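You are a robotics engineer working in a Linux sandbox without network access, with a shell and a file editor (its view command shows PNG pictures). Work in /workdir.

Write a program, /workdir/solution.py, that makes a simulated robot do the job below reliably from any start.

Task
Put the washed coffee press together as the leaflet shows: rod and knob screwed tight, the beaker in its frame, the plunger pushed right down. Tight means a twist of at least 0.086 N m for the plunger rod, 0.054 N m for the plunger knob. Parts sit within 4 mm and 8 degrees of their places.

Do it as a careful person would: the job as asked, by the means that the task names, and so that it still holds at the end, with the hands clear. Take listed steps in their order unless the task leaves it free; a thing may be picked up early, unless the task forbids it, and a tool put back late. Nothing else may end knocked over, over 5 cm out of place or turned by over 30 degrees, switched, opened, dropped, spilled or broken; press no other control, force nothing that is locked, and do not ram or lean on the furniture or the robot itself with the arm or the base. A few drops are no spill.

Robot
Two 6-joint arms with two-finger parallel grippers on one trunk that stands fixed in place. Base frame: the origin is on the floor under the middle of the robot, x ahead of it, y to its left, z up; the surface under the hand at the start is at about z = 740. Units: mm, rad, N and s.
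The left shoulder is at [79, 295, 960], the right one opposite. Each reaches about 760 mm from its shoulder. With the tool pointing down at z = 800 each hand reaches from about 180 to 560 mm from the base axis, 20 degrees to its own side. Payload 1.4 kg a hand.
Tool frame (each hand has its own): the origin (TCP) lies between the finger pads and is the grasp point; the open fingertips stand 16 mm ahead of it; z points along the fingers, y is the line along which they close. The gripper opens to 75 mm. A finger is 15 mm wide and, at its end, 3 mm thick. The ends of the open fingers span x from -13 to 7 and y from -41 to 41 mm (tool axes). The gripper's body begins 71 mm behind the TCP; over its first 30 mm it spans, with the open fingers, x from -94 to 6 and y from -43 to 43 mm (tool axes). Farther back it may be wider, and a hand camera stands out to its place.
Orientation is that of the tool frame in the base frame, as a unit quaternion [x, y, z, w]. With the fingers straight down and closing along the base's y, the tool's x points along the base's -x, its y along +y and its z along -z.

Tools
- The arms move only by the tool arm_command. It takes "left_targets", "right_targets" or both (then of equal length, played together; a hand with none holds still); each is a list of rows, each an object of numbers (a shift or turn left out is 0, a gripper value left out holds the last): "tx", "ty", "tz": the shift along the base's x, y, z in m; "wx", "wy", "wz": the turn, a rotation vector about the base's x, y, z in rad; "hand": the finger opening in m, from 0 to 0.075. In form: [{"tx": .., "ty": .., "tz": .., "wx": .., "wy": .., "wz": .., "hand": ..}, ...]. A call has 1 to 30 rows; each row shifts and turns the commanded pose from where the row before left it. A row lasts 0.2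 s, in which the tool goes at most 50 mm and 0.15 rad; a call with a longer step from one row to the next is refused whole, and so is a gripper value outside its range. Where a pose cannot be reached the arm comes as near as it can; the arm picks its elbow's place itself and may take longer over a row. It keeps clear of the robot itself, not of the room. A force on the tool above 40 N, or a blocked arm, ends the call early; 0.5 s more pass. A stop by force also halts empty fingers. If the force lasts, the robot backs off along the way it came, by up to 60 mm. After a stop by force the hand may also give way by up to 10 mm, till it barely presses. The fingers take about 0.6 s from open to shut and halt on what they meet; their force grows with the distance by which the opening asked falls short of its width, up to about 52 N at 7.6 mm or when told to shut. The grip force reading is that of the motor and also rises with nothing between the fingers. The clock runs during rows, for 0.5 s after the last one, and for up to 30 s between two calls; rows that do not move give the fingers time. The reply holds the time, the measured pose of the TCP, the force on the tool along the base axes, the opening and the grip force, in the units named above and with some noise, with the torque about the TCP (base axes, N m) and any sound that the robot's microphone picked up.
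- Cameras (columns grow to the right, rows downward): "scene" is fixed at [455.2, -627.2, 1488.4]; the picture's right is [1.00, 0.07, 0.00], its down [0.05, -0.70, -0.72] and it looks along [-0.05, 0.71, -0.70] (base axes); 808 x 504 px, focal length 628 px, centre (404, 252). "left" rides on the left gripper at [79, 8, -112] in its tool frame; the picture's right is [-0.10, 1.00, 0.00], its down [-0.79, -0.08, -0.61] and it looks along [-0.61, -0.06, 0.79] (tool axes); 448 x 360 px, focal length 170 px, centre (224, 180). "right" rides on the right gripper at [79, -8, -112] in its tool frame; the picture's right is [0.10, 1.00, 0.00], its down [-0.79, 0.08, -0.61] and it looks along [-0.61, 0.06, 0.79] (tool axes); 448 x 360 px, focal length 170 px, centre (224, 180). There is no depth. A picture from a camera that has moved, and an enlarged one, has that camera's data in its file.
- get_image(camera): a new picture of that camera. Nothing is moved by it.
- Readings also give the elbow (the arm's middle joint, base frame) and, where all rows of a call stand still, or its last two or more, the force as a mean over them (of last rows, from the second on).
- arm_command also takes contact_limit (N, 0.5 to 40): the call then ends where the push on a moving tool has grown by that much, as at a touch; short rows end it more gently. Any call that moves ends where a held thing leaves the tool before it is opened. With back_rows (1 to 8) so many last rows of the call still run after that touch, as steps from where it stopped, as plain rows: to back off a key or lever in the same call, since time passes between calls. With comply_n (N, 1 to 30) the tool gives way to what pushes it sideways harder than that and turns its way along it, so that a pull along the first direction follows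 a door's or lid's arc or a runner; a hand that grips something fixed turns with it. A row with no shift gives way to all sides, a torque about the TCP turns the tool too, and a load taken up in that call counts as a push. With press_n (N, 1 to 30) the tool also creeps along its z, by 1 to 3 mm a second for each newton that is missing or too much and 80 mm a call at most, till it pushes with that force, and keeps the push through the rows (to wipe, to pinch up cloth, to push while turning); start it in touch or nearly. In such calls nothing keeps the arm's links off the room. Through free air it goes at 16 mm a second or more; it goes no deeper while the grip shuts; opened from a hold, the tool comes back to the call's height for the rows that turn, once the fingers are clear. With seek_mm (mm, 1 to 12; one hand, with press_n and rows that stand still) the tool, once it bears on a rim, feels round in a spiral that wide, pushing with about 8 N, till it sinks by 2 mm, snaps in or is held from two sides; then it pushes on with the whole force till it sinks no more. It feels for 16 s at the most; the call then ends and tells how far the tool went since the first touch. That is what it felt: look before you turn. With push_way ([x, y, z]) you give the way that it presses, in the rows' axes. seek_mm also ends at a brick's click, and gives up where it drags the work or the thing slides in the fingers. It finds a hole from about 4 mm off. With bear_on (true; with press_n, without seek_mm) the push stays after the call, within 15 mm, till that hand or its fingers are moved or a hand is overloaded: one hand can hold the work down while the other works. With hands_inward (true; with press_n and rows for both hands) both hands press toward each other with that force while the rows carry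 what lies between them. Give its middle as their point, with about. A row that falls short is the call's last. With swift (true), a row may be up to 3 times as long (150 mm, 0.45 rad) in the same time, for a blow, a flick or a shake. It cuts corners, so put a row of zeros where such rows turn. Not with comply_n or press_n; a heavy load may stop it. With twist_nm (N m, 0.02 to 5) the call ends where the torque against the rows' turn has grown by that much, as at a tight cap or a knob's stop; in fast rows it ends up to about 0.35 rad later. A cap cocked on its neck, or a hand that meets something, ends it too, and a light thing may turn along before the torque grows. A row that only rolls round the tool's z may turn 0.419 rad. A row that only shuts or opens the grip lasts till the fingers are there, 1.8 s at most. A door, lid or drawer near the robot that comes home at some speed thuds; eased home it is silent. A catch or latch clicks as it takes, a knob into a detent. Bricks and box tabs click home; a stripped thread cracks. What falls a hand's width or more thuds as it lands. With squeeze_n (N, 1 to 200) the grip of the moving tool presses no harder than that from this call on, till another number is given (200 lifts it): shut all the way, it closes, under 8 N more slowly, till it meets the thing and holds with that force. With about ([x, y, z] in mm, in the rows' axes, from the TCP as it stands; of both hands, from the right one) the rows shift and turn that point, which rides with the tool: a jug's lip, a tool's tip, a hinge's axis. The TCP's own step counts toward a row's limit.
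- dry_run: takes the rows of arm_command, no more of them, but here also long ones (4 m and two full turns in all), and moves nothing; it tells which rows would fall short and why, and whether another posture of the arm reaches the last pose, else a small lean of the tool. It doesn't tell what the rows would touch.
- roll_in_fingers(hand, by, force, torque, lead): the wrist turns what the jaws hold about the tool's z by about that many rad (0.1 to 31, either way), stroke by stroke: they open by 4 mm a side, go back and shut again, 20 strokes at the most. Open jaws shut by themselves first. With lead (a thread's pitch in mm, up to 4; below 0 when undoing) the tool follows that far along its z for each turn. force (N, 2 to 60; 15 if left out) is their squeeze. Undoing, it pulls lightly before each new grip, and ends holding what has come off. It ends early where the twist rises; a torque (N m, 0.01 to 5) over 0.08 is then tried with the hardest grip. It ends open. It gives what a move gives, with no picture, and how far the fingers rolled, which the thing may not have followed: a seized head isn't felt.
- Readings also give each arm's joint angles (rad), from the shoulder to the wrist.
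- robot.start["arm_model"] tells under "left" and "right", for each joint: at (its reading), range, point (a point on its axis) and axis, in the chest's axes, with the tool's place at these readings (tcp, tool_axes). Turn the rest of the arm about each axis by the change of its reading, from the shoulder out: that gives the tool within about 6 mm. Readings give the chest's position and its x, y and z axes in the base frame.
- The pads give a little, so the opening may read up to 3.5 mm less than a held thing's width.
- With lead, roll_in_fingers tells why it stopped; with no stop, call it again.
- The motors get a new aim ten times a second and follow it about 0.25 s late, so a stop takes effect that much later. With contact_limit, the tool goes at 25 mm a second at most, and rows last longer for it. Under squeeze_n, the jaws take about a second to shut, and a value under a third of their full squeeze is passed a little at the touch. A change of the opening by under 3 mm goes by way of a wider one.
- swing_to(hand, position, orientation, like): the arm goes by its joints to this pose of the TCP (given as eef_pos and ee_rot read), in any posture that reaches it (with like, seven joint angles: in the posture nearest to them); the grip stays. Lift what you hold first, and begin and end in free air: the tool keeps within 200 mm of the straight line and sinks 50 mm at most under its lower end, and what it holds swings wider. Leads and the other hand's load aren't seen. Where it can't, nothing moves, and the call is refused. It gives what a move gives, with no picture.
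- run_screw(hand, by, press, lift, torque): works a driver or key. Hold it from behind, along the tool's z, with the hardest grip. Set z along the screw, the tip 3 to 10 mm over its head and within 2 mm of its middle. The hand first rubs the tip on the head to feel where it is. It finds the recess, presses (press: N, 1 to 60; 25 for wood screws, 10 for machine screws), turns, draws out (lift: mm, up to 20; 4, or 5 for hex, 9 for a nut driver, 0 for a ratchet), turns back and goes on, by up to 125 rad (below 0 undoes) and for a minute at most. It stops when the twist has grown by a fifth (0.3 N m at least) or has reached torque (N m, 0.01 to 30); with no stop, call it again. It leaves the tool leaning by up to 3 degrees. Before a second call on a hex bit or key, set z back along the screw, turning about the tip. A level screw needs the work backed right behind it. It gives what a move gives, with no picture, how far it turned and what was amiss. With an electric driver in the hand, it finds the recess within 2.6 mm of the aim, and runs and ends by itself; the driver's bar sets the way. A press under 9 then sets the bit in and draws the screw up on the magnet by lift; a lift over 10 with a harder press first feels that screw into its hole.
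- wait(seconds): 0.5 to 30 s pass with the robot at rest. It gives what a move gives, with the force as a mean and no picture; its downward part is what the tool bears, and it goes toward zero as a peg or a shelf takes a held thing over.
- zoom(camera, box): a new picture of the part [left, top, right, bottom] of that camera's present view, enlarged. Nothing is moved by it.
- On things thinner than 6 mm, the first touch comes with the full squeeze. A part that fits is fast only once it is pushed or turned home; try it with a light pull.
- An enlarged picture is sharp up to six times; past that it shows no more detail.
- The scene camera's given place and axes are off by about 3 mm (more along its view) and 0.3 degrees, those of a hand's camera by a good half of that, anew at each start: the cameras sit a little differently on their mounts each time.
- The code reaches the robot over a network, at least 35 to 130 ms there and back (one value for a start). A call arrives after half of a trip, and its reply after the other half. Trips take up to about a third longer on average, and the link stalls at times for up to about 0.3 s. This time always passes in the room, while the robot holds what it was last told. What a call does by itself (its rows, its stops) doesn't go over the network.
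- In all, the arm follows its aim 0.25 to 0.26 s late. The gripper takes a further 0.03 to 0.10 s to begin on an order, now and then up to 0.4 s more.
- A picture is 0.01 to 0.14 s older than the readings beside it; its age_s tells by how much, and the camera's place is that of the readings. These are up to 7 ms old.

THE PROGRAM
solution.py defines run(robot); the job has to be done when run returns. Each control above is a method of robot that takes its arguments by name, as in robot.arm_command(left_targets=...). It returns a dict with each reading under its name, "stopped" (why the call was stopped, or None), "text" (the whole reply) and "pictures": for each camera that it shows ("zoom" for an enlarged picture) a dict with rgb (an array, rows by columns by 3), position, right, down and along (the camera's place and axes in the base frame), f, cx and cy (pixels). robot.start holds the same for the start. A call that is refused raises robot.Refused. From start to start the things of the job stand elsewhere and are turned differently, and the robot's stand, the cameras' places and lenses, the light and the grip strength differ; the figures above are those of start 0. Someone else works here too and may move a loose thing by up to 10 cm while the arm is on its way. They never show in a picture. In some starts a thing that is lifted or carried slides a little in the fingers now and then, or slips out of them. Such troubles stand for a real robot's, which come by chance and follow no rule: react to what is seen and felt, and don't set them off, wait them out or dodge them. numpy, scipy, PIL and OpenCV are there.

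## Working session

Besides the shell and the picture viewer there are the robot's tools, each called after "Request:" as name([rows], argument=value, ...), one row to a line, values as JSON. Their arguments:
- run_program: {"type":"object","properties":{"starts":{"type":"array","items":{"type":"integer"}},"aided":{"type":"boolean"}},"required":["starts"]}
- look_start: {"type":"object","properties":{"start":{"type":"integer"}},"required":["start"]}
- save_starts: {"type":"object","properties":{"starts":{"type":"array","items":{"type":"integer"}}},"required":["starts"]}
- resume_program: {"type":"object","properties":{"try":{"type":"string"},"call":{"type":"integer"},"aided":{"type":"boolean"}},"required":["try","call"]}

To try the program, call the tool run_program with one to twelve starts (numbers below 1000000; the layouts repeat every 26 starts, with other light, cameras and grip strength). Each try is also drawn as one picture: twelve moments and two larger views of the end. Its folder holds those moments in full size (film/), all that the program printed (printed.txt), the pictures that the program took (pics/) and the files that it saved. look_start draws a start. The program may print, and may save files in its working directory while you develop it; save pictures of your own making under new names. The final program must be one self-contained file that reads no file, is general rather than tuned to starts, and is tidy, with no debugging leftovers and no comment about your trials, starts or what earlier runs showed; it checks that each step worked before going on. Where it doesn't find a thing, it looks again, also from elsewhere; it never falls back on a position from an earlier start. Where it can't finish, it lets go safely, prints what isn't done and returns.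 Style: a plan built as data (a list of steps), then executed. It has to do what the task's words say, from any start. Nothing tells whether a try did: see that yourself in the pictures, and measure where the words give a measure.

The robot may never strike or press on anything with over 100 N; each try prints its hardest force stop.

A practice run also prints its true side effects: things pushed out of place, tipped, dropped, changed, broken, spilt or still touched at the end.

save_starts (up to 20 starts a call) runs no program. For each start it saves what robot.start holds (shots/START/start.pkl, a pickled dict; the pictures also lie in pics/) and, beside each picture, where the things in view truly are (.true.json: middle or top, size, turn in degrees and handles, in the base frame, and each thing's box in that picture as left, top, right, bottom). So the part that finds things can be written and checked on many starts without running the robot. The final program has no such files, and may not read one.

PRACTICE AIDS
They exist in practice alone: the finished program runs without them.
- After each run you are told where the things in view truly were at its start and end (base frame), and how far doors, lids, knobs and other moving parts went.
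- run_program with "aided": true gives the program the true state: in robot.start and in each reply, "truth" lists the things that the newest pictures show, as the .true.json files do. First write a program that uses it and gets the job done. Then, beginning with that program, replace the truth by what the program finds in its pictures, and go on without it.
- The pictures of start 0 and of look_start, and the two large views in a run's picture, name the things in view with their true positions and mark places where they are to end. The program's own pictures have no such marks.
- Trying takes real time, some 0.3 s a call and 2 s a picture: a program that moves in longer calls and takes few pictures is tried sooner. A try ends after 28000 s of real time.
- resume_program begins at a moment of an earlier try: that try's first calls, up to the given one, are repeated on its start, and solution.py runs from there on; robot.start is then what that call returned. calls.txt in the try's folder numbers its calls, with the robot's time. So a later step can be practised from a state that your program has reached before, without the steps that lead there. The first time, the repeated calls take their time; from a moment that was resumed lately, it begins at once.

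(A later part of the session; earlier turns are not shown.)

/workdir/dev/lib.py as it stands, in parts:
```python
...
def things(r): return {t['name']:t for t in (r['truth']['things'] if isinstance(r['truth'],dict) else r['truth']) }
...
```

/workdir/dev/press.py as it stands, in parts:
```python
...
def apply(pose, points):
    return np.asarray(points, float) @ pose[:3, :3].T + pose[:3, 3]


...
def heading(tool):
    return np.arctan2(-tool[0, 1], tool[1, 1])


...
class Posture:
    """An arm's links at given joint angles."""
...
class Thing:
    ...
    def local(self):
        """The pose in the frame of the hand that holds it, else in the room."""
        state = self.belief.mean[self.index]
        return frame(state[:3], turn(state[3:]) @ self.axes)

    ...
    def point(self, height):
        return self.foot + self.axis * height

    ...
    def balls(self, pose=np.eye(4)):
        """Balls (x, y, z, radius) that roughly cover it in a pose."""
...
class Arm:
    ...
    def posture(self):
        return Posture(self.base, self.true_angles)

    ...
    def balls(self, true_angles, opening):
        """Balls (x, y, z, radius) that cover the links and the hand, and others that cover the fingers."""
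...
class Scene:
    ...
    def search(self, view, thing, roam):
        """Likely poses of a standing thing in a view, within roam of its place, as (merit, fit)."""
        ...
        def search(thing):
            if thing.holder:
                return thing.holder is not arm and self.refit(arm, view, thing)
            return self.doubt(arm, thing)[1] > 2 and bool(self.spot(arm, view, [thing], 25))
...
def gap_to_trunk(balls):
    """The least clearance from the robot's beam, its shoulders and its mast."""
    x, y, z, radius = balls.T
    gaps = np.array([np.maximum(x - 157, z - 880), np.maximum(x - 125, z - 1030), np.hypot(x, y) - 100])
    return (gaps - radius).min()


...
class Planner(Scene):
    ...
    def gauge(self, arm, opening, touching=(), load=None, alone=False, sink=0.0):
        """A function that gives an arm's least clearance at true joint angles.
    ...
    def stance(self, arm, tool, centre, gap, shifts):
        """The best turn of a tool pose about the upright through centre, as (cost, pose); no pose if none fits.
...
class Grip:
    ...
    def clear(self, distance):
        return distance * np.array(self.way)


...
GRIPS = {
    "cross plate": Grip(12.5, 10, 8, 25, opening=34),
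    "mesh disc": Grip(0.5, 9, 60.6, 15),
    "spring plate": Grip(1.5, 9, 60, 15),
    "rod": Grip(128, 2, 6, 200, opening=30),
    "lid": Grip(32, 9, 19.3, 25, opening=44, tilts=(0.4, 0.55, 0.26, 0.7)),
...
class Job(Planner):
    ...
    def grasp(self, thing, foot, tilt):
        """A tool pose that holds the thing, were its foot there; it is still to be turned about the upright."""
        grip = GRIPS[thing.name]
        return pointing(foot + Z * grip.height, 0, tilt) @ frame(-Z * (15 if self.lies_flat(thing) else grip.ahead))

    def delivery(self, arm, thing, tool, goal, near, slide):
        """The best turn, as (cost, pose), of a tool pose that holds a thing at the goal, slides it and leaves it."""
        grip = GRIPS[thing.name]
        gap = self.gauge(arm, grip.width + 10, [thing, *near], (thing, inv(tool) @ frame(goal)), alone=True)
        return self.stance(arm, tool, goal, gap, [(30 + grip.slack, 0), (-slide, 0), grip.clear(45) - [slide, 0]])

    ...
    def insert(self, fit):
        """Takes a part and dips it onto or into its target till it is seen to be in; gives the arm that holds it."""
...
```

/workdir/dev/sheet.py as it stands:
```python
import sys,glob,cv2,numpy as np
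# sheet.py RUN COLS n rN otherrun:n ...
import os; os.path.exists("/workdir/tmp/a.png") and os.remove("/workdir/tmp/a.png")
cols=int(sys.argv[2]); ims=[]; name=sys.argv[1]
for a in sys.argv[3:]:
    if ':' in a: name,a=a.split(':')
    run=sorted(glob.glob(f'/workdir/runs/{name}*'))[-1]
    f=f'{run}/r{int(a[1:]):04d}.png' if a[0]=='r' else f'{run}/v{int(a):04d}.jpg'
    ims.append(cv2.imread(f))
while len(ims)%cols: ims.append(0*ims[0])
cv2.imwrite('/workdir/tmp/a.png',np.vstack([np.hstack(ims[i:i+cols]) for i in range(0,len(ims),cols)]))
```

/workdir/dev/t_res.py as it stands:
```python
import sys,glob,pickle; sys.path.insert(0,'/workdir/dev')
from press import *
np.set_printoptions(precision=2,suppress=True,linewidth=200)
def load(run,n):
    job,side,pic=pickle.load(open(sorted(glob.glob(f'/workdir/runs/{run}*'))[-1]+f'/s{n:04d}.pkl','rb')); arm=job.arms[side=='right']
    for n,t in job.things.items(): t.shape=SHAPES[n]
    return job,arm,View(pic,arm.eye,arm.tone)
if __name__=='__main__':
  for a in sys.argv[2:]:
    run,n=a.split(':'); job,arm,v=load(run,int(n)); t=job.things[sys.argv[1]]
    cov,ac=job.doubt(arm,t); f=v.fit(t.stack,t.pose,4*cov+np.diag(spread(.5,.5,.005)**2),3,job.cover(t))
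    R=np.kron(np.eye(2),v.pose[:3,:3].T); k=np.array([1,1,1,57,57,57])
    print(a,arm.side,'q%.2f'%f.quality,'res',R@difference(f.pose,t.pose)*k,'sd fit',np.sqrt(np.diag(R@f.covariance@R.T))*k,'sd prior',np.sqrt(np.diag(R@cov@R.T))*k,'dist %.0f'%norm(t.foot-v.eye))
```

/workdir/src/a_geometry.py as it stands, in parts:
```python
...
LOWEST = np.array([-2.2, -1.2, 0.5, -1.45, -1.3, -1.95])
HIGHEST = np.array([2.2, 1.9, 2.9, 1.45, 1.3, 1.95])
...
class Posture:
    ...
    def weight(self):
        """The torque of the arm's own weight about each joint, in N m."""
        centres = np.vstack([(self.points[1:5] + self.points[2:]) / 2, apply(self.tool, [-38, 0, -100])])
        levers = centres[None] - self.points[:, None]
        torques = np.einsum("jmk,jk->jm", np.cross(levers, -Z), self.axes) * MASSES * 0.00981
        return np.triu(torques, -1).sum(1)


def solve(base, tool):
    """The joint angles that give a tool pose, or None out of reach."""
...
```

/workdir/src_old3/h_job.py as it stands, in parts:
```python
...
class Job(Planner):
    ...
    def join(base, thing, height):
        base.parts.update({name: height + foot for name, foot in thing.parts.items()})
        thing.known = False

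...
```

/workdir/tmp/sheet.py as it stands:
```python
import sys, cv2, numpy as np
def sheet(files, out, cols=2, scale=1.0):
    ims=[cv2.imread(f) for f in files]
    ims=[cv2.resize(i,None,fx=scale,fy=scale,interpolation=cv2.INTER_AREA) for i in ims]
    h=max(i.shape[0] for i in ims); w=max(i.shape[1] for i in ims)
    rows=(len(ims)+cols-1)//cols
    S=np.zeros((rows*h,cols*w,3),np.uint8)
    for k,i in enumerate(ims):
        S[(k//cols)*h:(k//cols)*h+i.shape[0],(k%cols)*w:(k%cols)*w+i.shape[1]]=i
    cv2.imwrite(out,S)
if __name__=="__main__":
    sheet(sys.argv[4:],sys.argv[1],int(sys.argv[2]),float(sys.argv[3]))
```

```bash
cd /workdir; cat dev/lg.sh; SKIP='nudge|spot' dev/lg.sh 044_start130 455 500 | cut -c1-160; echo; SKIP='nudge|spot' dev/lg.sh 044_start132 485 530 | cut -c1-200
```

```text
#!/bin/sh
# lg.sh RUN [from-call [to-call]] : the log without the routine lines
f=$(ls -d /workdir/runs/$1* | tail -1)/log.txt
awk -v a=${2:-0} -v b=${3:-99999} '{n=$1; gsub(/[][]/,"",n); if (n+0>=a && n+0<=b) print}' $f | grep -v -E "${SKIP:-^\[[0-9]+\]   +(nudge|grip|glide|travel|[lr] [a-z ]+ ok|spot)|\]  rel}" | sed -E 's/ +/ /g' | cut -c1-${W:-170}
[455] glide r miss [-0.5 1. 1.1 0.3 0.1 0. ]
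[456] r plunge ok q0.50 n218 s2.3 sd1.8 [ 0.5 0.5 -0. ]
[457] glide r miss [-1. 1.4 -0.8 0.3 0.1 0. ]
[461] grip r 0 -> 25.0
[462] glide r miss [-0.8 0.4 -1.5 -0.3 0.6 0.1]
[465] travel r [ 639.9 12.1 1051.1] miss [-3.9 3. -1.8 -0.1 0.5 0.3]
[466] r plunge ok q0.55 n234 s3.2 sd2.3 [3.2 1.8 0.9]
[466] r beaker NO - sd2.8 
[468] travel l [ 581.5 109.8 1009.1] miss [ 0.1 -2.1 2.9 -0.2 -0.4 -0.5]
[469] l beaker ok q0.62 n254 s3.3 sd2.5 [ 0.6 -1. -0.1]
[470] l beaker ok q0.63 n222 s1.8 sd0.3 [ 0.4 -0.3 -0. ]
[470] l plunge NO q0.28 n255 s-1.0 sd2.6 
[470] refit plunger False [0. 0. 0.]
[471] r beaker NO - sd2.8 
[471] r plunge ok q0.51 n145 s3.2 sd0.4 [0.7 0.5 0.2]
[471] rel [ 9.2 -1. 32.9] lean [-1.4 2.8]
[472] glide r miss [-2.1 2.3 1.3 0.1 0.2 0.2]
[473] l beaker ok q0.62 n145 s1.7 sd0.3 [ 0.2 -0.1 -0. ]
[473] l plunge NO q0.33 n262 s5.1 sd2.6 
[473] refit plunger False [0. 0. 0.]
[474] r beaker NO - sd2.8 
[474] r plunge ok q0.52 n135 s2.3 sd0.2 [0.2 0.2 0.1]
[474] rel [ 3.6 -2. 7.9] lean [-0.2 0.6]
[481] l beaker ok q0.66 n187 s2.6 sd0.3 [ 0.2 -0.2 -0. ]
[481] l plunge NO q0.28 n253 s-1.0 sd2.6 
[481] refit plunger False [0. 0. 0.]
[482] r beaker NO - sd2.8 
[482] r plunge ok q0.52 n139 s1.8 sd0.2 [0.1 0.1 0.1]
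[482] rel [ 3.6 2.2 29.1] lean [-1.6 1.8]
[482] TROUBLE the right arm cannot reach its goal ['sink_plunger', 'insert', '<lambda>', 'dip', 'align', 'glide']
[482] RECOVER
[484] grip l 41.3 -> 41.6
[485] TROUBLE the right arm cannot reach its goal ['_run_module_as_main', '_run_code', '<module>', 'recover', 'get_clear', 'glide']
[489] travel l [ 310. 140. 1010.] miss [-0.7 -0.3 -0.2 -0.1 -0.2 0.1]
[490] l frame ok q0.67 n222 s0.6 sd2.3 [ 0. 0. -0.]
[490] l beaker ok q0.58 n59 s0.6 sd1.0 [ 0. 0.1 -0. ]
[491] l frame ok q0.65 n113 s0.4 sd0.2 [ 0. -0. -0.]
[491] l beaker ok q0.43 n46 s0.5 sd0.7 [0. 0. 0.]
[493] travel l [ 340. 200. 1010.] miss [ 1.3 1.1 -2.7 0. -0. -0.1]
[494] l frame ok q0.65 n225 s1.2 sd2.4 [-0.1 0.1 -0. ]
[494] l beaker ok q0.49 n324 s2.0 sd0.9 [-0.1 -0.1 0. ]
[495] l frame NO - sd0.2 
[495] l beaker ok q0.57 n119 s1.0 sd0.3 [-0.1 0.1 0. ]
[497] travel l [ 480. 130. 1080.] miss [-0.2 -0.3 0.4 -0.1 -0.2 -0. ]
[498] l frame ok q0.66 n121 s1.1 sd2.2 [-0. -0. -0.]
[498] l beaker ok q0.55 n322 s1.0 sd1.0 [-0.1 -0.1 -0. ]
[499] l frame NO - sd0.4 
[499] l beaker ok q0.54 n165 s0.5 sd0.2 [ 0. -0. 0.]
[500] TROUBLE no way to bring the plunger to its place ['_run_module_as_main', '_run_code', '<module>', 'sink_plunger', 'insert', 'present', 'carry']
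[500] RECOVER

[485] r beaker ok q0.42 n198 s2.5 sd1.6 [-0.2 0.5 0.1]
[485] r plunge ok q0.75 n90 s1.0 sd0.9 [-0.1 0. 0.5]
[485] level plunger True 0.8 [ 434.1 -309.2]
[485] STEP 10 stand the beaker in its frame t 904.2 05:52:11
[485] grasp beaker left tilt 1.22 [-58.5 70.3 59. -19.2 -0. -0. ]
[488] travel l [ 400.9 -255.1 817.1] miss [-1.5 -3.1 -1.8 -0.1 0. -0.4]
[489] grip l 75.0 -> 74.6
[490] l beaker ok q0.51 n278 s2.9 sd2.6 [-0.2 0.8 0. ]
[491] glide l miss [ 1. -2.6 0.1 -0. 0.1 0.1]
[492] l beaker ok q0.47 n251 s1.4 sd2.0 [-0.1 -0.2 0. ]
[493] glide l miss [-0.4 -1.1 0.2 -0.1 0.1 -0. ]
[497] grip l 0 -> 65.5
[498] STOP stopped in row 10 (left hand): the arm was blocked; the commanded pose is now the measured one
[498] TROUBLE the left arm stopped in row 10 (left hand): the arm was blocked; the commanded pose is now the measured one ['stack', 'insert', 'present', 'pick', 'close_on
[498] RECOVER
[500] STOP stopped in row 7 (left hand): the arm was blocked; the commanded pose is now the measured one
[500] TROUBLE the left arm stopped in row 7 (left hand): the arm was blocked; the commanded pose is now the measured one ['recover', 'get_clear', 'glide', 'follow', 'send
[502] grip r 63.3 -> 63.2
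[506] travel r [ 310. -140. 1010.] miss [-1. -0.1 1.2 0.1 -0.1 0.3]
[507] r frame ok q0.65 n189 s1.3 sd2.2 [ 0. -0. -0.]
[508] r frame NO - sd0.3 
[508] SET DOWN beaker [ 433.9 -308.6 740.1]
[512] travel l [ 429.2 -300.9 887.5] miss [-5.3 2.8 -9.9 1.3 0.3 -0.1]
[513] l beaker ok q0.51 n120 s0.9 sd2.2 [ 0.4 0.7 -0.2]
[514] STOP stopped in row 21 (left hand): the arm was blocked; the commanded pose is now the measured one
[514] TROUBLE the left arm stopped in row 21 (left hand): the arm was blocked; the commanded pose is now the measured one ['<module>', 'put_back', 'set_down', 'lower', 'f
[517] travel l [ 519. -166.3 960.5] miss [ 4.4 -3.1 11.6 -1.5 -1.4 -0.2]
[518] l beaker ok q0.57 n120 s2.0 sd0.6 [-0.5 0. 0.3]
[518] l frame ok q0.44 n29 s1.4 sd2.4 [-0. 0.2 0. ]
[520] travel r [ 478.9 -298.7 938.5] miss [ 2.8 -0. 2.9 0.3 0.1 0.2]
[521] r frame ok q0.61 n207 s3.9 sd2.2 [-0.4 -0.1 -0. ]
[522] r beaker NO q0.55 n197 s11.2 sd1.8 
[522] refit beaker True [-0.9 1.8 -6.2]
[523] r frame ok q0.63 n150 s3.0 sd0.3 [ 0.1 0.3 -0. ]
[523] r beaker ok q0.56 n73 s3.4 sd0.3 [0.5 1.3 1.1]
[524] l frame NO q0.54 n35 s8.1 sd1.2 
[524] l beaker ok q0.41 n79 s1.7 sd0.9 [ 0.1 -0.2 0.4]
[524] rel [-8.6 7.1 53.1] lean [-1.8 -2.7]
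[525] glide l miss [ 1.5 0.2 -1.6 -0.3 -0.5 0.5]
[526] r frame ok q0.56 n113 s1.8 sd0.2 [ 0. 0.1 -0. ]
[526] r beaker ok q0.46 n80 s1.2 sd1.8 [1.4 0.9 0.5]
[527] l frame NO q0.56 n90 s6.2 sd1.6 
[527] l beaker NO q0.59 n69 s12.8 sd0.5 
[527] rel [ 0.2 0. 11.1] lean [-0.4 -0.4]
```

```bash
cd /workdir/dev; cat mock.py; python3 - <<'E'
import sys; sys.path.insert(0,'.')
from t_res import *
job,arm,view=load('044_start132',492)
a=job.arms[0]; print(a.true_angles*57.3,a.tool[:3,3],a.posture.weight(), a.drag*1e3)
b=a.balls(a.true_angles,65)[0]; print(b, gap_to_trunk(b[6:]))
job,arm,view=load('044_start132',507)
a=job.arms[0]; print(a.true_angles*57.3,a.tool[:3,3],a.posture.weight(), a.support)
job,i,n=pickle.load(open('/workdir/runs/044_start132/step10.pkl','rb'))
T=job.things; thing=T['beaker']; target=T['frame']; goal=target.point(73)
grip=GRIPS['beaker']
for arm in job.arms:
  for tilt in grip.tilts:
    gap=job.gauge(arm,grip.opening,[thing,thing],alone=True)
    tool=job.grasp(thing,thing.foot,tilt)
    c,p=job.stance(arm,tool,thing.foot,gap,[(30,0),grip.clear(55)])
    c2,p2=job.delivery(arm,thing,job.grasp(thing,goal,tilt),goal,[target],63)
    print(arm.side,tilt,round(c,2),None if p is None else arm.solve(p)*57.3,round(c2,2),None if p2 is None else arm.solve(p2)*57.3)
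print(LOWEST*57.3,HIGHEST*57.3)
E
cat ../src/a_geometry.py | sed -n '/kinemat\|class Posture/,$p'
```

```text
"""Plans offline from true layouts, with an ideal robot."""
import pickle,glob,json,sys
import press as P; from press import *
from vis import true_base
SHORT={'cross plate':'cross','mesh disc':'mesh','spring plate':'spring'}
def layout(s):
    th={}
    for f in glob.glob(f'/workdir/shots/{s}/**/*.true.json',recursive=True):
        d=json.load(open(f)); th.update({t['name']:t for t in (d['things'] if isinstance(d,dict) else d)})
    return th
class Fake:
    class Refused(Exception): pass
def make(s):
    r=Fake(); r.start=pickle.load(open(f'/workdir/shots/{s}/start.pkl','rb')); job=Job(r); th=layout(s)
    for n,t in job.things.items():
        t.put(frame([*true_base(th,SHORT.get(n,n))[:2],TABLE+t.shape.rest]),spread(.3,.1,.003)); t.merit=2
    a=np.radians(th['press frame']['yaw']); job.things['frame'].handle=np.array([np.cos(a),np.sin(a),0])
    job.seek=lambda *a:None; job.survey()
    job.wood[:]=CELLS[...,0]>min(t.foot[0] for t in job.things.values())-40
    for arm in job.arms: arm.note(arm.home)
    return job
[-58.35  62.02  76.38 -28.29   0.15   0.13] [ 411.83 -271.29  817.08] [ 0.   12.92  5.49  1.31 -0.   -0.  ] [[ 10.15   5.89   4.99  16.55  19.33  15.9 ]
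 [ -5.98 -11.53  -8.77 -17.69 -16.14 -14.42]]
[[ 116.83  207.9  1007.32   45.  ]
 [ 153.9   147.76 1044.86   45.  ]
 [ 192.83   84.62 1084.27   55.  ]
 [ 237.27   12.51 1079.26   45.  ]
 [ 261.67  -27.06 1026.92   36.  ]
 [ 282.57  -60.98  982.06   36.  ]
 [ 301.74  -92.07  940.93   38.  ]
 [ 349.43 -169.44  976.88   44.  ]
 [ 337.95 -150.82  915.67   38.  ]
 [ 358.36 -184.13  901.37   35.  ]
 [ 392.79 -194.31  860.76   27.  ]
 [ 351.85 -219.37  860.69   27.  ]
 [ 402.96 -211.06  914.28   27.  ]
 [ 362.02 -236.12  914.22   27.  ]
 [ 340.26 -154.38  835.31   14.  ]
 [ 336.73 -148.55  807.99   14.  ]
 [ 336.02 -147.32  780.82   25.  ]] 106.73656787621513
[ -0.54 -33.06 143.18  -0.32  -0.93   0.78] [ 397.69  300.24 1031.1 ] [ 0.    1.77  6.36  1.32  0.   -0.  ] -2.3
left 1.22 0.77 [-58.45  70.27  59.   -19.16  -0.    -0.  ] 2.6 [-55.49  61.54  55.81   4.25 -49.   -24.9 ]
left 1.18 0.73 [-58.45  70.66  56.03 -14.29  -0.    -0.  ] 2.42 [-55.15  62.39  52.06  10.04 -47.71 -26.93]
left 1.26 1.23 [-58.45  70.15  61.5  -23.84  -0.    -0.  ] 3.35 [-55.81  61.    59.08  -1.53 -50.21 -22.68]
right 1.22 1.87 [-20.07  26.1  152.61 -57.38 -48.62 -24.54] 1.94 [ 23.31  20.63 132.53 -41.24  22.97   8.92]
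right 1.18 1.76 [ 16.51  23.77 151.59 -51.38  47.03  26.25] 1.58 [ 23.03  19.86 130.75 -36.28  22.34   9.74]
right 1.26 2.4 [-20.76  28.77 153.46 -63.72 -50.13 -22.62] 2.89 [ 23.59  21.63 134.17 -46.3   23.57   8.05]
[-126.06  -68.76   28.65  -83.08  -74.49 -111.73] [126.06 108.87 166.17  83.08  74.49 111.73]
# ---------------------------------------------------------------- arm kinematics

# From the shoulder out: each joint's axis, the link behind it, its range, and the moving masses in kg.
AXES = np.array([Z, Y, Y, Y, X, Z])
LINKS = np.array([[20, 0, 0], [0, 0, 264], [-60, 0, 245], [0, 0, 73.5], [0, 0, 0], [44, 0, 166.6]])
LOWEST = np.array([-2.2, -1.2, 0.5, -1.45, -1.3, -1.95])
HIGHEST = np.array([2.2, 1.9, 2.9, 1.45, 1.3, 1.95])
MASSES = np.array([1.4, 1.0, 0.45, 0.4, 0.7])


class Posture:
    """An arm's links at given joint angles."""

    def __init__(self, base, angles):
        self.frames = []
        rotation, point = np.eye(3), base
        for axis, link, angle in zip(AXES, LINKS, angles):
            rotation = rotation @ turn(axis * angle)
            self.frames.append(frame(point, rotation))
            point = point + rotation @ link
        self.frames = np.array(self.frames)
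        self.tool = frame(point, rotation)
        self.points = self.frames[:, :3, 3]
        self.axes = np.einsum("nij,nj->ni", self.frames[:, :3, :3], AXES)

    def jacobian(self, point):
        return np.vstack([np.cross(self.axes, point - self.points).T, self.axes.T])

    def weight(self):
        """The torque of the arm's own weight about each joint, in N m."""
        centres = np.vstack([(self.points[1:5] + self.points[2:]) / 2, apply(self.tool, [-38, 0, -100])])
        levers = centres[None] - self.points[:, None]
        torques = np.einsum("jmk,jk->jm", np.cross(levers, -Z), self.axes) * MASSES * 0.00981
        return np.triu(torques, -1).sum(1)


def solve(base, tool):
    """The joint angles that give a tool pose, or None out of reach."""
    wrist = apply(tool, -LINKS[5]) - base
    swing = np.arctan2(wrist[1], wrist[0])
    axes = turn(-Z * swing) @ tool[:3, :3]
    pitch = np.arctan2(axes[0, 2], axes[2, 2]) % (2 * np.pi)
    out = np.hypot(*wrist[:2]) - LINKS[0, 0] - LINKS[3, 2] * np.sin(pitch)
    up = wrist[2] - LINKS[3, 2] * np.cos(pitch)
    upper, fore = norm(LINKS[1:3], axis=1)
    cosine = (out ** 2 + up ** 2 - upper ** 2 - fore ** 2) / (2 * upper * fore)
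    if abs(cosine) > 1:
        return None
    bend = np.arccos(cosine)
    shoulder = np.arctan2(out, up) - np.arctan2(fore * np.sin(bend), upper + fore * cosine)
    elbow = bend - np.arctan2(LINKS[2, 0], LINKS[2, 2])
    return np.array([swing, shoulder, elbow, pitch - shoulder - elbow,
                     -np.arcsin(axes[1, 2]), np.arctan2(axes[1, 0], axes[1, 1])])
```

```bash
cd /workdir; SKIP='spot' dev/lg.sh 044_start136 462 515 | grep -v nudge | cut -c1-160; sed -n 472,479p runs/044_start136/calls.txt; SKIP='nudge|spot' dev/lg.sh 044_start139 98 122 | cut -c1-200
```

```text
[462] glide r miss [ 0.5 1.1 0.4 -0. 0. 0.2]
[463] l beaker ok q0.53 n231 s4.4 sd3.3 [-2.5 -1.4 -0. ]
[463] l plunge ok q0.52 n102 s1.0 sd2.1 [ 0. 0. -2.4]
[464] r beaker ok q0.52 n215 s2.2 sd1.6 [-0.5 0.1 -0. ]
[464] r plunge ok q0.66 n90 s0.9 sd0.9 [-0.1 0.1 -0.2]
[464] level plunger True 0.4 [ 443.9 -319.7]
[464] STEP 10 stand the beaker in its frame t 896.5 05:51:13
[464] grasp beaker left tilt 1.22 [-58.2 74.4 50.3 -14.6 0. 0. ]
[467] travel l [ 410.5 -265.7 817.1] miss [-0.4 -2.5 5.3 -0.6 -0.4 -0.3]
[468] grip l 75.0 -> 75.0
[469] l beaker ok q0.58 n273 s3.1 sd2.9 [ 0.2 -1.4 -0.1]
[470] glide l miss [-0.8 -0.8 0.4 0.4 0. 0.1]
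[471] l beaker ok q0.52 n234 s2.8 sd2.2 [ 0.2 -0.5 -0. ]
[472] glide l miss [-0.5 -0.9 0.6 0.1 0.1 0.1]
[474] grip l 0 -> 65.3
[475] glide l miss [ 1.1 -2.2 12.2 -1. -0.6 -0. ]
[476] TEXT heard: thud
[478] travel l [ 468.3 -102.2 960.3] miss [-0.6 1. -3.4 0.7 0.4 -0.2]
[479] l beaker NO q0.28 n123 s-1.0 sd2.2 
[479] l frame NO - sd2.3 
[481] travel r [ 357.4 -225.6 992.8] miss [ 1.6 -0.3 1.6 0.3 -0.2 -0.3]
[482] r frame ok q0.64 n235 s1.7 sd2.3 [-0. 0. -0.]
[483] r beaker NO q0.17 n225 s-1.0 sd4.8 
[483] refit beaker False [0. 0. 0.]
[484] r frame ok q0.60 n171 s1.9 sd0.2 [ 0.2 0.1 -0. ]
[484] r beaker NO q0.22 n84 s-1.0 sd4.8 
[484] refit beaker False [0. 0. 0.]
[485] l frame NO - sd2.3 
[485] l beaker NO q0.25 n91 s-1.0 sd2.2 
[485] TROUBLE the beaker is out of the hand ['seat_beaker', 'stack', 'insert', '<lambda>', 'dip', 'align', 'watch', 'check_hold']
[485] RECOVER
[487] glide l miss [-1.3 1.2 -2.8 0.6 0.5 -0. ]
[488] glide l miss [-2.1 1.3 -5.3 0.7 0.7 -0.1]
[489] glide l miss [-1. 0.9 -3.7 0.6 0.6 -0. ]
[490] l beaker NO q0.26 n123 s-1.0 sd2.2 
[491] l beaker NO q0.25 n123 s-1.0 sd2.2 
[491] LOSE BEAKER 66.1
[493] grip r 63.0 -> 63.2
[496] travel r [ 310. -140. 1010.] miss [-0.4 -0.4 -0.6 0.2 -0.1 -0.6]
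[497] r frame ok q0.66 n237 s1.2 sd2.1 [ 0.1 0.1 -0. ]
[497] r beaker NO q0.18 n323 s-1.0 sd30.1 
[498] r frame ok q0.67 n189 s0.3 sd0.2 [ 0. 0. -0.]
[498] r beaker NO - sd0.4 
[498] SET DOWN hanging plunger [ 418. -164. 740.]
[502] travel l [ 409.5 -162.6 909.5] miss [ 4.8 2.1 3.5 -0.4 -0.4 0.4]
[503] l hangin NO q0.21 n256 s-1.0 sd9.5 
[506] grip l 75.0 -> 75.1
[507] glide l miss [-0.8 0. 0.5 0.1 -0.3 0.2]
[508] l hangin NO q0.35 n586 s-1.0 sd5.0 
[508] TROUBLE the hanging plunger does not stand where it was put ['_run_module_as_main', '_run_code', '<module>', 'put_back', 'set_down']
[508] grasp plunger right tilt 0.55 [ 19.6 8. 116.5 24.1 -0. -0. ]
[512] travel r [ 418.7 -172.7 959.8] miss [ 0.8 -1. 0.5 -0.1 0. 0.1]
[513] grip r 52 -> 52.3
[514] r plunge ok q0.63 n273 s4.2 sd5.1 [-18.2 1.4 -0. ]
[515] glide r miss [ 2.6 0.6 2.6 0.4 -0.5 -0.3]
472 914.1 s arm_command
473 915.2 s arm_command
474 916.8 s arm_command
475 919.5 s arm_command
476 928.4 s arm_command
477 929.8 s arm_command
478 930.6 s swing_to
479 930.8 s zoom
[99] travel l [444.8 61.2 822.2] miss [ 0.1 -2.5 1.2 -0.3 -0.6 -0.6]
[100] grip l 75.0 -> 74.8
[101] l spring ok q0.55 n334 s0.6 sd1.9 [-0.2 0.2 0. ]
[102] glide l miss [ 0.4 -1.1 0.6 -0.1 -0.1 0.2]
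[103] l spring ok q0.57 n334 s0.5 sd1.6 [-0.1 0.1 0. ]
[104] glide l miss [-0.6 -1.3 0.3 -0.2 -0.2 -0.2]
[106] grip l 0 -> 56.4
[107] glide l miss [-1.6 1. -0.2 0.1 -0. -0.1]
[108] STOP stopped in row 17 (left hand): the held thing left the tool; the commanded pose is now the measured one
[108] TEXT heard: thud
[108] TROUBLE the left arm stopped in row 17 (left hand): the held thing left the tool; the commanded pose is now the measured one ['stack', 'insert', 'present', 'carry',
[108] RECOVER
[110] grip l 37.4 -> 37.5
[112] grip r 44.0 -> 44.1
[114] TROUBLE something is in the way of the left arm ['_run_code', '<module>', 'recover', 'seek', 'travel', 'follow']
[116] travel l [290. -36.5 854.9] miss [-0.1 -0.4 -0.1 -0.1 0.1 0.4]
[117] l cross ok q0.58 n124 s2.0 sd3.0 [-0.6 0.7 0. ]
[117] l spring NO q0.32 n310 s-1.0 sd1.9 
[117] level spring plate False 3.2 [300.2 -50.5]
[120] travel r [287.7 -62.3 856.6] miss [ 3.5 -0.1 1.4 0.5 -0.6 -0.1]
[121] r cross ok q0.64 n77 s1.5 sd3.1 [ 1.7 1. -0. ]
[121] r spring NO q0.29 n316 s-1.0 sd1.9 
[121] level spring plate False 3.2 [301.9 -49.5]
[121] TROUBLE the spring plate is not seen to be down on the cross plate ['_run_module_as_main', '_run_code', '<module>', 'stack', 'confirm']
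[121] RECOVER
```

```bash
cd /workdir; for d in runs/03[2-9]* runs/04*; do [ -f $d/log.txt ] && { n=${d##*start}; a=$(awk '/STEP 2 /{f=1} /STEP 4 /{f=0} f' $d/log.txt | grep -E 'grip . 0 ->|^\[[0-9]+\] grasp|left the tool; the commanded pose is now the measured one$' | awk '/grasp/{printf "%s%s ", substr($3,1,2), $(NF>12?7:6)} /grip/{printf "%s%s ", $3, $6} /STOP/{printf "DROP "}'); [ -n "$a" ] && echo "L$((n%26)) $(basename $d | sed 's/_start/_/'): $a"; }; done | sort -V | sed -E 's/(me|sp)[a-z]*/\1/g' | cut -c1-110 | awk '{printf "%s | ", $0; if (NR%2==0) print ""}'; python3 dev/sheet.py 044_start139 4 103 117 121 124
```

```text
L0 033_0: me0.26 r59.6 sp0.40 r58.0  | L0 044_130: me0.26 r59.5 sp0.40 r57.9  | 
L1 032_1: me0.26 l59.5 sp0.40 l57.8  | L1 034_27: me0.26 l59.6 sp0.40 l57.7  | 
L1 035_27: me0.26 l59.4 sp0.40 l57.8  | L1 035_53: me0.26 l59.5 sp0.40 l57.8  | 
L1 040_79: me0.26 l59.3 sp0.40 l57.7  | L1 041_105: me0.26 l59.6 sp0.40 l57.9  | 
L1 044_131: me0.26 l59.6 sp0.40 l58.1  | L2 032_2: me0.26 r59.7 sp0.40 r58.2  | 
L2 033_2: me0.26 r59.7 sp0.40 r57.9  | L2 034_28: me0.26 r59.6 sp0.40 r58.0  | 
L2 035_54: me0.26 r59.5 sp0.40 r57.8  | L2 044_132: me0.26 r59.5 sp0.40 r58.2  | 
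L3 032_3: me0.26 l59.1 sp0.55 l57.9  | L3 033_3: me0.26 l59.3 sp0.55 l58.0  | 
L3 044_133: me0.26 l59.6 sp0.55 l58.0  | L4 034_30: me0.26 l57.6 sp0.55 l57.4  | 
L4 035_30: me0.26 l57.7 sp0.55 l56.9  | L4 035_56: me0.26 l57.7 sp0.55 l57.3  | 
L4 035_82: me0.26 l58.2 sp0.55 l57.3  | L4 044_134: me0.26 l59.6 sp0.55 l57.6  | 
L5 032_5: me0.26 l58.7 sp0.40 l58.0  | L5 033_5: me0.26 l58.6 sp0.40 l57.5  | 
L5 034_31: me0.26 l58.9 sp0.40 l57.9  | L5 040_83: me0.26 l58.6 sp0.40 l57.6  | 
L5 041_109: me0.26 l59.0 sp0.40 l57.9  | L5 042_109: me0.26 l58.9 sp0.40 l58.1  | 
L5 043_135: me0.26 l58.9 sp0.40 l57.9  | L6 032_6: me0.26 r59.8 sp0.40 l58.1  | 
L6 033_6: me0.26 r59.4 sp0.40 l58.1  | L6 034_32: me0.26 r59.4 sp0.40 l57.8  | 
L6 042_110: me0.26 r59.6 sp0.40 l58.1  | L6 044_136: me0.26 r59.5 sp0.40 l58.0  | 
L7 033_7: me0.26 l58.7 sp0.55 l56.8  | L7 035_59: me0.26 l58.7 sp0.55 l57.1  | 
L7 041_111: me0.26 l58.5 sp0.55 l56.9  | L7 044_137: me0.26 l58.5 sp0.55 l56.6  | 
L8 032_8: me0.26 l58.5 sp0.40 l57.9  | L8 033_8: me0.26 l58.1 sp0.40 l58.1  | 
L8 040_86: me0.26 l58.2 sp0.40 l58.1  | L8 044_138: me0.26 l58.4 sp0.40 l58.0  | 
L9 034_35: me0.26 r59.6 sp0.55 r56.6  | L9 035_61: me0.26 l57.7 sp0.55 l56.6 DROP sp0.55 l56.4  | 
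L9 042_113: me0.26 l58.1 sp0.55 l56.3  | L9 044_139: me0.26 l58.1 sp0.55 l56.4 DROP  | 
L10 032_10: me0.26 l58.8 sp0.40 l58.0  | L10 034_36: me0.26 l59.0 sp0.40 l58.0  | 
L10 044_140: me0.26 l59.3 sp0.40 l57.8  | L11 034_37: me0.26 l59.9 sp0.40 l58.0  | 
L11 041_115: me0.26 l58.0 sp0.40 l58.3  | L11 042_115: me0.26 l59.1 sp0.40 l58.1  | 
L11 044_141: me0.26 l59.0 sp0.40 l57.9  | L12 033_12: me0.26 l59.5 sp0.40 l57.8  | 
L12 040_90: me0.26 l60.0 sp0.40 l57.9  | L12 043_116: me0.26 l59.8 sp0.40 l58.3  | 
L12 044_142: me0.26 l59.5 sp0.40 l58.0  | [ WARN:0@0.032] global loadsave.cpp:275 findDecoder imread_('/workdir/runs/044_start139/v0124.jpg'): can't open/read file: check file path/integrity
Traceback (most recent call last):
  File "/workdir/dev/sheet.py", line 11, in <module>
    cv2.imwrite('/workdir/tmp/a.png',np.vstack([np.hstack(ims[i:i+cols]) for i in range(0,len(ims),cols)]))
                                                ~~~~~~~~~^^^^^^^^^^^^^^^
ValueError: all the input arrays must have same number of dimensions, but the array at index 0 has 3 dimension(s) and the array at index 3 has 1 dimension(s)
```

View /workdir/tmp/a.png

```text
The path /workdir/tmp/a.png does not exist. Please provide a valid path.
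```

```bash
cd /workdir/dev; cat > t_grip.py <<'E'
import sys,re,os; sys.path.insert(0,'/workdir/dev')
from t_res import *
name=sys.argv[1]; step=sys.argv[2]; rows=[]
for d in sorted(glob.glob('/workdir/runs/0[34]*')):
    if not os.path.exists(d+'/log.txt') or int(d.split('/')[-1][:3])<35: continue
    L=open(d+'/log.txt').read().split('\n'); on=False; n=None; g=None
    for l in L:
        if ' STEP ' in l: on=l.split()[2]==step
        if on and re.search(r'grip . 0 ->',l): g=float(l.split()[-1])
        if on and 'aligned' in l: n=int(l[1:l.index(']')]); break
    if n is None: continue
    try: job,arm,v=load(os.path.basename(d),n)
    except Exception as e: continue
    t=job.things[name]; a=t.holder
    if not a: continue
    c=apply(t.local,Z*GRIPS[t.name].height)
    rows.append((g,f"L{int(d.split('start')[1])%26} {os.path.basename(d)} {a.side[0]} g{g} now{a.opening} {c.round(1)} tilt{np.arccos(-t.local[2,2]):.2f} roll{t.local[1,2]:.2f}"))
for g,r in sorted(rows): print(r)
E
python3 t_grip.py 'mesh disc' 2; echo; python3 t_grip.py 'spring plate' 3
```

```text
L4 035_start30 l g57.7 now57.7 [1.2 0.3 9.5] tilt0.25 roll0.00
L4 035_start56 l g57.7 now57.7 [0.6 0.3 7.8] tilt0.25 roll-0.01
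L9 035_start61 l g57.7 now57.7 [0.9 0.1 9.9] tilt0.26 roll-0.02
L11 041_start115 l g58.0 now58.0 [0.9 0.4 8.8] tilt0.27 roll-0.01
L9 042_start113 l g58.1 now58.1 [-0.2 -0.2  8.7] tilt0.25 roll0.01
L9 044_start139 l g58.1 now58.1 [ 0.5 -0.1  9.1] tilt0.25 roll-0.00
L4 035_start82 l g58.2 now58.2 [0.5 0.1 9.1] tilt0.25 roll0.00
L8 040_start86 l g58.2 now58.2 [ 0.1 -0.1  9.1] tilt0.26 roll-0.00
L8 044_start138 l g58.4 now58.5 [ 0.6 -0.1  8.3] tilt0.26 roll0.00
L7 041_start111 l g58.5 now58.5 [-0.7  0.2  9.5] tilt0.26 roll-0.01
L7 044_start137 l g58.5 now58.5 [-0.2 -0.2  7.4] tilt0.27 roll-0.01
L5 040_start83 l g58.6 now58.6 [ 0.8 -0.1  8.5] tilt0.25 roll0.00
L7 035_start59 l g58.7 now58.7 [-0.5 -0.2  9.5] tilt0.25 roll0.00
L5 042_start109 l g58.9 now58.9 [-0.  -0.   9.6] tilt0.25 roll0.00
L5 043_start135 l g58.9 now58.9 [ 0.4 -0.5 10.2] tilt0.24 roll-0.01
L11 044_start141 l g59.0 now59.0 [0.6 0.4 9.3] tilt0.27 roll0.00
L5 041_start109 l g59.0 now59.0 [ 1.1 -0.  10. ] tilt0.25 roll-0.01
L11 042_start115 l g59.1 now59.1 [0.  0.3 9.7] tilt0.26 roll-0.00
L1 040_start79 l g59.3 now59.3 [-0.3  0.3  8.7] tilt0.25 roll0.00
L10 044_start140 l g59.3 now59.3 [-0.2  0.1  9.9] tilt0.27 roll-0.00
L1 035_start27 l g59.4 now59.4 [-0.4  0.2 10.6] tilt0.24 roll0.01
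L0 044_start130 r g59.5 now59.5 [-0.7  0.2 10.4] tilt0.24 roll-0.01
L1 035_start53 l g59.5 now59.5 [-0.3 -0.1  9. ] tilt0.26 roll-0.00
L12 044_start142 l g59.5 now59.5 [0.2 0.2 9.5] tilt0.26 roll-0.00
L2 035_start54 r g59.5 now59.5 [0.3 0.1 8.3] tilt0.27 roll-0.00
L2 044_start132 r g59.5 now59.5 [-0.1 -0.3  8.6] tilt0.26 roll-0.00
L6 044_start136 r g59.5 now59.5 [-0.9 -0.3 10.2] tilt0.26 roll-0.00
L1 041_start105 l g59.6 now59.6 [0.3 0.2 8.7] tilt0.26 roll-0.00
L1 044_start131 l g59.6 now59.6 [ 0.9  0.1 10. ] tilt0.25 roll-0.00
L3 044_start133 l g59.6 now59.6 [-0.2 -0.5 10.1] tilt0.25 roll0.00
L4 044_start134 l g59.6 now59.6 [ 0.6  0.3 10. ] tilt0.25 roll0.00
L6 042_start110 r g59.6 now59.0 [ 0.4 -0.2 10. ] tilt0.25 roll-0.03
L12 043_start116 l g59.8 now59.8 [ 0.1 -0.1  8.5] tilt0.25 roll-0.00
L12 040_start90 l g60.0 now60.0 [-0.3  0.  10.4] tilt0.25 roll-0.01

L9 042_start113 l g56.3 now56.3 [ 0.7 -0.2  9.3] tilt0.55 roll-0.01
L9 035_start61 l g56.4 now56.4 [-0.3 -0.1  9.2] tilt0.54 roll0.01
L7 044_start137 l g56.6 now56.6 [-0.2  0.1  9.6] tilt0.55 roll0.00
L4 035_start30 l g56.9 now56.9 [1.  0.1 9.6] tilt0.54 roll0.00
L7 041_start111 l g56.9 now56.6 [0.3 0.2 9.6] tilt0.55 roll0.00
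L7 035_start59 l g57.1 now57.0 [ 0.4 -0.1  9.8] tilt0.55 roll-0.01
L4 035_start56 l g57.3 now57.3 [1.1 0.2 9.4] tilt0.54 roll0.00
L4 035_start82 l g57.3 now57.3 [1.4 0.  9.1] tilt0.54 roll0.01
L4 044_start134 l g57.6 now57.3 [0.6 0.2 9.7] tilt0.54 roll0.00
L5 040_start83 l g57.6 now57.5 [ 0.  -0.2  8.8] tilt0.39 roll0.00
L1 040_start79 l g57.7 now57.7 [-0.3  0.1  9.9] tilt0.39 roll-0.00
L1 035_start27 l g57.8 now57.3 [1.2 0.1 7.4] tilt0.39 roll-0.03
L1 035_start53 l g57.8 now57.8 [ 0.1 -0.  10. ] tilt0.40 roll-0.00
L10 044_start140 l g57.8 now57.8 [0.6 0.1 9.4] tilt0.42 roll-0.00
L2 035_start54 r g57.8 now57.8 [-1.   0.  10.9] tilt0.41 roll0.00
L0 044_start130 r g57.9 now57.9 [-0.2 -0.   9. ] tilt0.39 roll0.01
L1 041_start105 l g57.9 now57.9 [0.5 0.1 8.5] tilt0.39 roll-0.01
L11 044_start141 l g57.9 now57.9 [ 0.3  0.2 10.6] tilt0.40 roll-0.00
L12 040_start90 l g57.9 now57.9 [ 0.2  0.  10.4] tilt0.40 roll-0.01
L5 041_start109 l g57.9 now57.9 [ 0.6 -0.1  6.9] tilt0.40 roll-0.01
L5 043_start135 l g57.9 now57.9 [ 0.8 -0.3  8.6] tilt0.39 roll-0.01
L12 044_start142 l g58.0 now57.7 [0.3 0.1 9.2] tilt0.39 roll-0.01
L3 044_start133 l g58.0 now58.0 [-0.2 -0.3  9.1] tilt0.55 roll0.00
L6 044_start136 l g58.0 now58.0 [1.  0.2 8.9] tilt0.38 roll-0.02
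L8 044_start138 l g58.0 now58.0 [ 0.3 -0.2  9.6] tilt0.40 roll0.00
L1 044_start131 l g58.1 now58.1 [ 0.4 -0.   8.3] tilt0.39 roll-0.01
L11 042_start115 l g58.1 now58.1 [1.  0.1 9.9] tilt0.41 roll-0.01
L5 042_start109 l g58.1 now58.1 [ 0.3 -0.   8.2] tilt0.40 roll0.01
L6 042_start110 l g58.1 now58.1 [ 1.4 -0.2  9.6] tilt0.40 roll-0.01
L8 040_start86 l g58.1 now57.6 [ 1.  -0.1  8.5] tilt0.40 roll-0.01
L2 044_start132 r g58.2 now58.2 [ 1.  -0.1  9.4] tilt0.40 roll-0.00
L11 041_start115 l g58.3 now58.3 [0.9 0.2 8.9] tilt0.41 roll-0.00
L12 043_start116 l g58.3 now58.3 [ 2.4 -0.1 12.8] tilt0.39 roll-0.02
```

```bash
cd /workdir/dev; cat > t_grip2.py <<'E'
import sys,re,os; sys.path.insert(0,'/workdir/dev')
from t_res import *
TURN=[-48,-83,-76,-90,-90,-97,-84,-72,-72,-81,-94,-107,-95]
step=sys.argv[1]; rows=[]
for d in sorted(glob.glob('/workdir/runs/0[34]*')):
    if not os.path.exists(d+'/log.txt') or int(d.split('/')[-1][:3])<35: continue
    L=open(d+'/log.txt').read().split('\n'); on=False; n=None; g=None
    for l in L:
        if ' STEP ' in l: on=l.split()[2]==step
        if on and re.search(r'\]    [lr] .* ok q',l): n=int(l[1:l.index(']')])
        if on and re.search(r'grip . 0 ->',l): g=float(l.split()[-1]); break
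    if g is None: continue
    try: job,arm,v=load(os.path.basename(d),n)
    except Exception as e: continue
    k=int(d.split('start')[1])%26
    h=np.degrees(heading(Posture(arm.base,arm.angles).tool))
    rows.append((round((h-TURN[k])%180),g,k))
print(' '.join(f'{a}:{g}(L{k})' for a,g,k in sorted(rows)))
E
python3 t_grip2.py 2; echo; python3 t_grip2.py 3; cd ..;  python3 dev/sheet.py 044_start139 3 103 117 121
```

```text
48:58.1(L9) 49:57.7(L9) 49:58.1(L9) 58:59.6(L4) 59:59.3(L10) 62:59.3(L1) 62:59.4(L1) 62:59.5(L1) 62:59.6(L1) 62:59.6(L1) 70:58.2(L8) 70:58.4(L8) 72:58.5(L7) 72:58.5(L7) 73:58.7(L7) 74:58.0(L11) 76:57.7(L4) 76:57.7(L4) 76:58.2(L4) 77:58.9(L5) 77:59.0(L5) 78:58.6(L5) 78:58.9(L5) 82:59.1(L11) 83:59.0(L11) 85:59.6(L3) 88:59.8(L12) 88:60.0(L12) 89:59.5(L12) 112:59.5(L0) 123:59.5(L2) 124:59.5(L2) 124:59.5(L6) 124:59.6(L6)

74:56.3(L9) 74:56.4(L9) 75:56.6(L9) 79:56.6(L7) 79:56.9(L7) 80:57.1(L7) 83:56.9(L4) 83:57.3(L4) 83:57.6(L4) 83:57.6(L5) 83:57.9(L5) 83:57.9(L5) 83:58.1(L5) 84:57.3(L4) 85:58.0(L6) 85:58.0(L8) 85:58.1(L6) 85:58.1(L8) 86:57.7(L1) 86:57.8(L1) 86:57.8(L1) 86:57.9(L1) 87:58.0(L3) 87:58.1(L1) 89:57.8(L10) 89:57.9(L12) 89:58.0(L12) 89:58.3(L12) 91:57.9(L11) 91:58.1(L11) 91:58.3(L11) 92:58.2(L2) 93:57.8(L2) 93:57.9(L0)
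```

View /workdir/tmp/a.png

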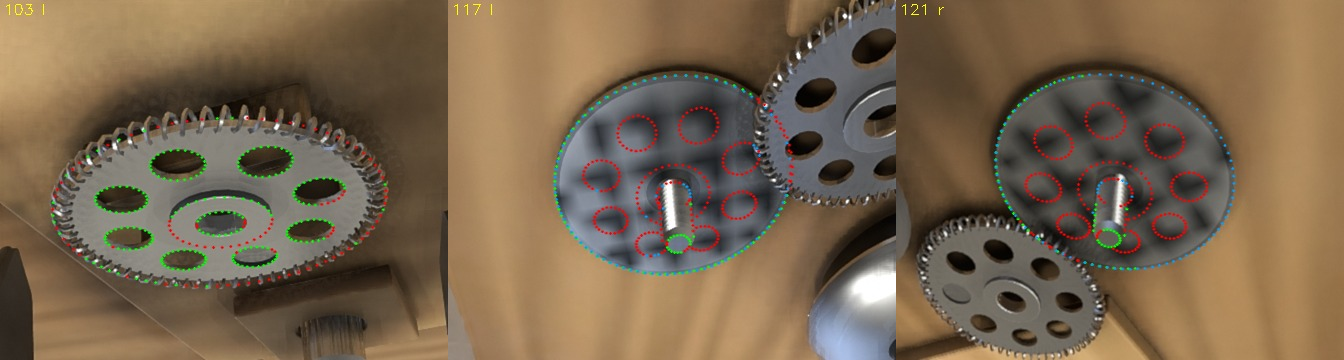

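```bash
cd /workdir/dev; cat > t_grip3.py <<'E'
import sys,re,os; sys.path.insert(0,'/workdir/dev')
from t_res import *
print('run: slide down (mm) / turn about y (deg) for mesh spring rod lid knob plunger beaker')
for d in sorted(glob.glob('/workdir/runs/0[34]*'),key=lambda d:int(d.split('start')[1])):
    if not os.path.exists(d+'/log.txt') or int(d.split('/')[-1][:3])<35: continue
    L=open(d+'/log.txt').read().split('\n'); out=[]; tilt=None; todo=False
    for l in L:
        if '] grasp ' in l: tilt=float(l.split('tilt ')[1].split()[0]); todo=True
        if todo and 'aligned' in l:
            n=int(l[1:l.index(']')]); todo=False
            try: job,arm,v=load(os.path.basename(d),n)
            except Exception as e: continue
            a=[a for a in job.arms if a.held][0]; t=a.held; g=GRIPS[t.name]
            c=apply(t.local,Z*g.height)-Z*g.ahead
            out.append(f'{t.name[:2]} {-c@t.local[:3,2]:4.1f}/{np.degrees(np.arccos(-t.local[2,2])-tilt):+2.0f}')
    print(os.path.basename(d).replace('_start','_'),' '.join(out))
E
python3 t_grip3.py
```

```text
run: slide down (mm) / turn about y (deg) for mesh spring rod lid knob plunger beaker
035_27 me  1.4/-1 sp -1.0/-0 ro  0.1/-0 li  1.5/-3 kn  1.5/+1 pl  0.6/-1 be -1.2/-0
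035_30 me  0.7/-1 sp  1.1/-1 ro  1.4/-1 li  1.4/-2 kn  0.3/-1 pl  0.3/-0 be  0.8/+0
035_53 me -0.1/-0 sp  1.0/+0 ro  3.6/-0 li  1.6/+0 kn  0.8/+0 pl -0.2/-1 be  0.4/-1
035_54 me -0.6/+0 sp  1.4/+0 ro -0.2/-1 li  0.8/-0 kn  1.8/+1 pl -0.3/-1 be  1.6/-1
035_56 me -1.0/-0 sp  0.9/-1 ro  1.9/+0 li -0.4/-1 kn  2.1/+0 pl  0.3/-1 be -3.3/+1
035_59 me  0.4/-0 sp  0.9/-0 ro  0.8/+0 li  1.9/-1 kn  1.4/+0 pl -1.6/-2 be  0.5/-1
035_61 me  1.1/+0 sp -0.0/-1 ro  2.6/-0 li  1.3/-0 kn  1.5/+1 pl -0.9/-1 be -0.2/-0
040_79 me -0.4/-1 sp  0.7/-0 ro  0.3/+0 li  1.8/-1 kn  0.4/+1 pl  0.1/-1 be -1.6/-0
035_82 me  0.2/-0 sp  0.8/-0 ro  1.2/+0 li -6.7/-0 kn  1.7/+0
040_83 me -0.3/-0 sp -0.2/-0 ro  1.5/+0 li  0.7/-1 kn  2.3/+1 pl -0.3/-1 be  0.3/+1
040_86 me  0.1/-0 sp -0.0/+0 ro -0.3/+1 li  0.0/-2 kn  3.0/+3 pl -1.2/-1 be -0.6/+2
040_90 me  1.3/-0 sp  1.4/-0 ro  2.3/+0 li  3.2/-0 kn  0.8/+1 pl -0.3/-1 be  1.4/-1
041_105 me -0.2/-0 sp -0.3/-1 ro  2.7/-0 li  2.8/+1 kn -0.4/+1 pl  0.4/-1 be -0.3/+0
042_109 me  0.6/-1 sp -0.6/+0 ro  0.4/+0 li  2.8/-1 kn  1.0/+1 pl -1.7/-1 be  1.3/-1
041_109 me  1.2/-0 sp -1.7/-0 ro -0.3/+0 li  1.6/-1 kn  2.4/+1 pl -1.9/-2 be  2.1/-0
042_110 me  1.1/-1 sp  1.1/+0 ro  1.6/+0 li  1.0/-1 kn  0.2/-2 pl -1.9/-1 be  2.6/-1 be  3.0/-1
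041_111 me  0.3/+0 sp  0.7/-0 ro  1.3/-0 li  3.0/+0 kn -1.0/+1 pl  0.4/-2 be -3.6/+0 be  0.1/-0
042_113 me -0.3/-0 sp  0.6/+0 ro  1.4/+1 li  1.9/+0 kn  2.4/+1 pl  0.3/-1 be 20.5/+1 be  0.1/-1
041_115 me  0.1/+1 sp  0.3/+1 ro  2.0/-1 li  0.4/-1 kn  2.6/+1 pl -1.5/-1 be -0.2/-1
042_115 me  0.7/+0 sp  1.2/+0 ro  2.4/+1 li  1.1/-0 kn  2.9/+1 pl -1.4/-1 be  0.8/-0 be -1.0/+1
043_116 me -0.4/-0 sp  4.4/-0 ro -0.0/+1 li  1.2/-2 kn  0.4/+1 pl  0.1/-2 pl  0.3/-1 be  2.6/+0
044_130 me  1.2/-1 sp -0.1/-0 ro  1.8/-1 li  1.0/-1 kn  2.1/+1
044_131 me  1.2/-0 sp -0.5/-0 ro  1.5/-0 li  1.0/-0 kn  0.4/-0 pl  0.4/-1 be -0.7/+0
044_132 me -0.4/+0 sp  0.7/+0 ro -0.6/+0 li  3.7/+1 kn  2.0/+1 pl -1.9/-1 be  3.6/+0
044_133 me  1.1/-0 sp -0.0/-0 ro -0.1/+0 li  1.1/-3 kn -0.4/+1 pl  0.2/-2 be  0.9/+0
044_134 me  1.1/-1 sp  0.9/-0 ro  2.2/+0 li  0.4/-2 kn  0.9/-0 pl -0.9/-1 be  2.0/+1
043_135 me  1.3/-1 sp -0.1/-0 ro  2.1/-0 li  0.7/-0 kn  0.3/+0 pl -0.4/-1 be  1.5/-0
044_136 me  1.0/+0 sp  0.2/-1 ro  1.7/+1 li  1.1/-0 kn -0.4/-1 pl -1.5/-1 pl  0.5/-1 be  2.0/-0
044_137 me -1.6/+0 sp  0.5/-0 ro  0.7/+0 li  2.2/-2 kn  3.8/+1 pl -2.4/-2 be  0.6/-1
044_138 me -0.5/-0 sp  0.6/+0 ro  1.7/+1 li  3.6/-1 kn -0.7/+0 pl -0.1/-1 be -0.3/-1
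044_139 me  0.3/-0
044_140 me  0.8/+0 sp  0.6/+1 ro  0.7/+0 li  0.5/-1 kn -0.0/+0 pl -0.8/-2 be  1.1/+0
044_141 me  0.4/+0 sp  1.6/+0 ro  1.0/+1 li  0.4/-1 kn  2.1/+1 pl -2.8/-1 be  2.8/-1
044_142 me  0.5/-0 sp  0.3/-0 ro  1.3/+0 li  1.0/-2 kn -0.4/+0 pl -0.1/-2 be  1.2/+0
```

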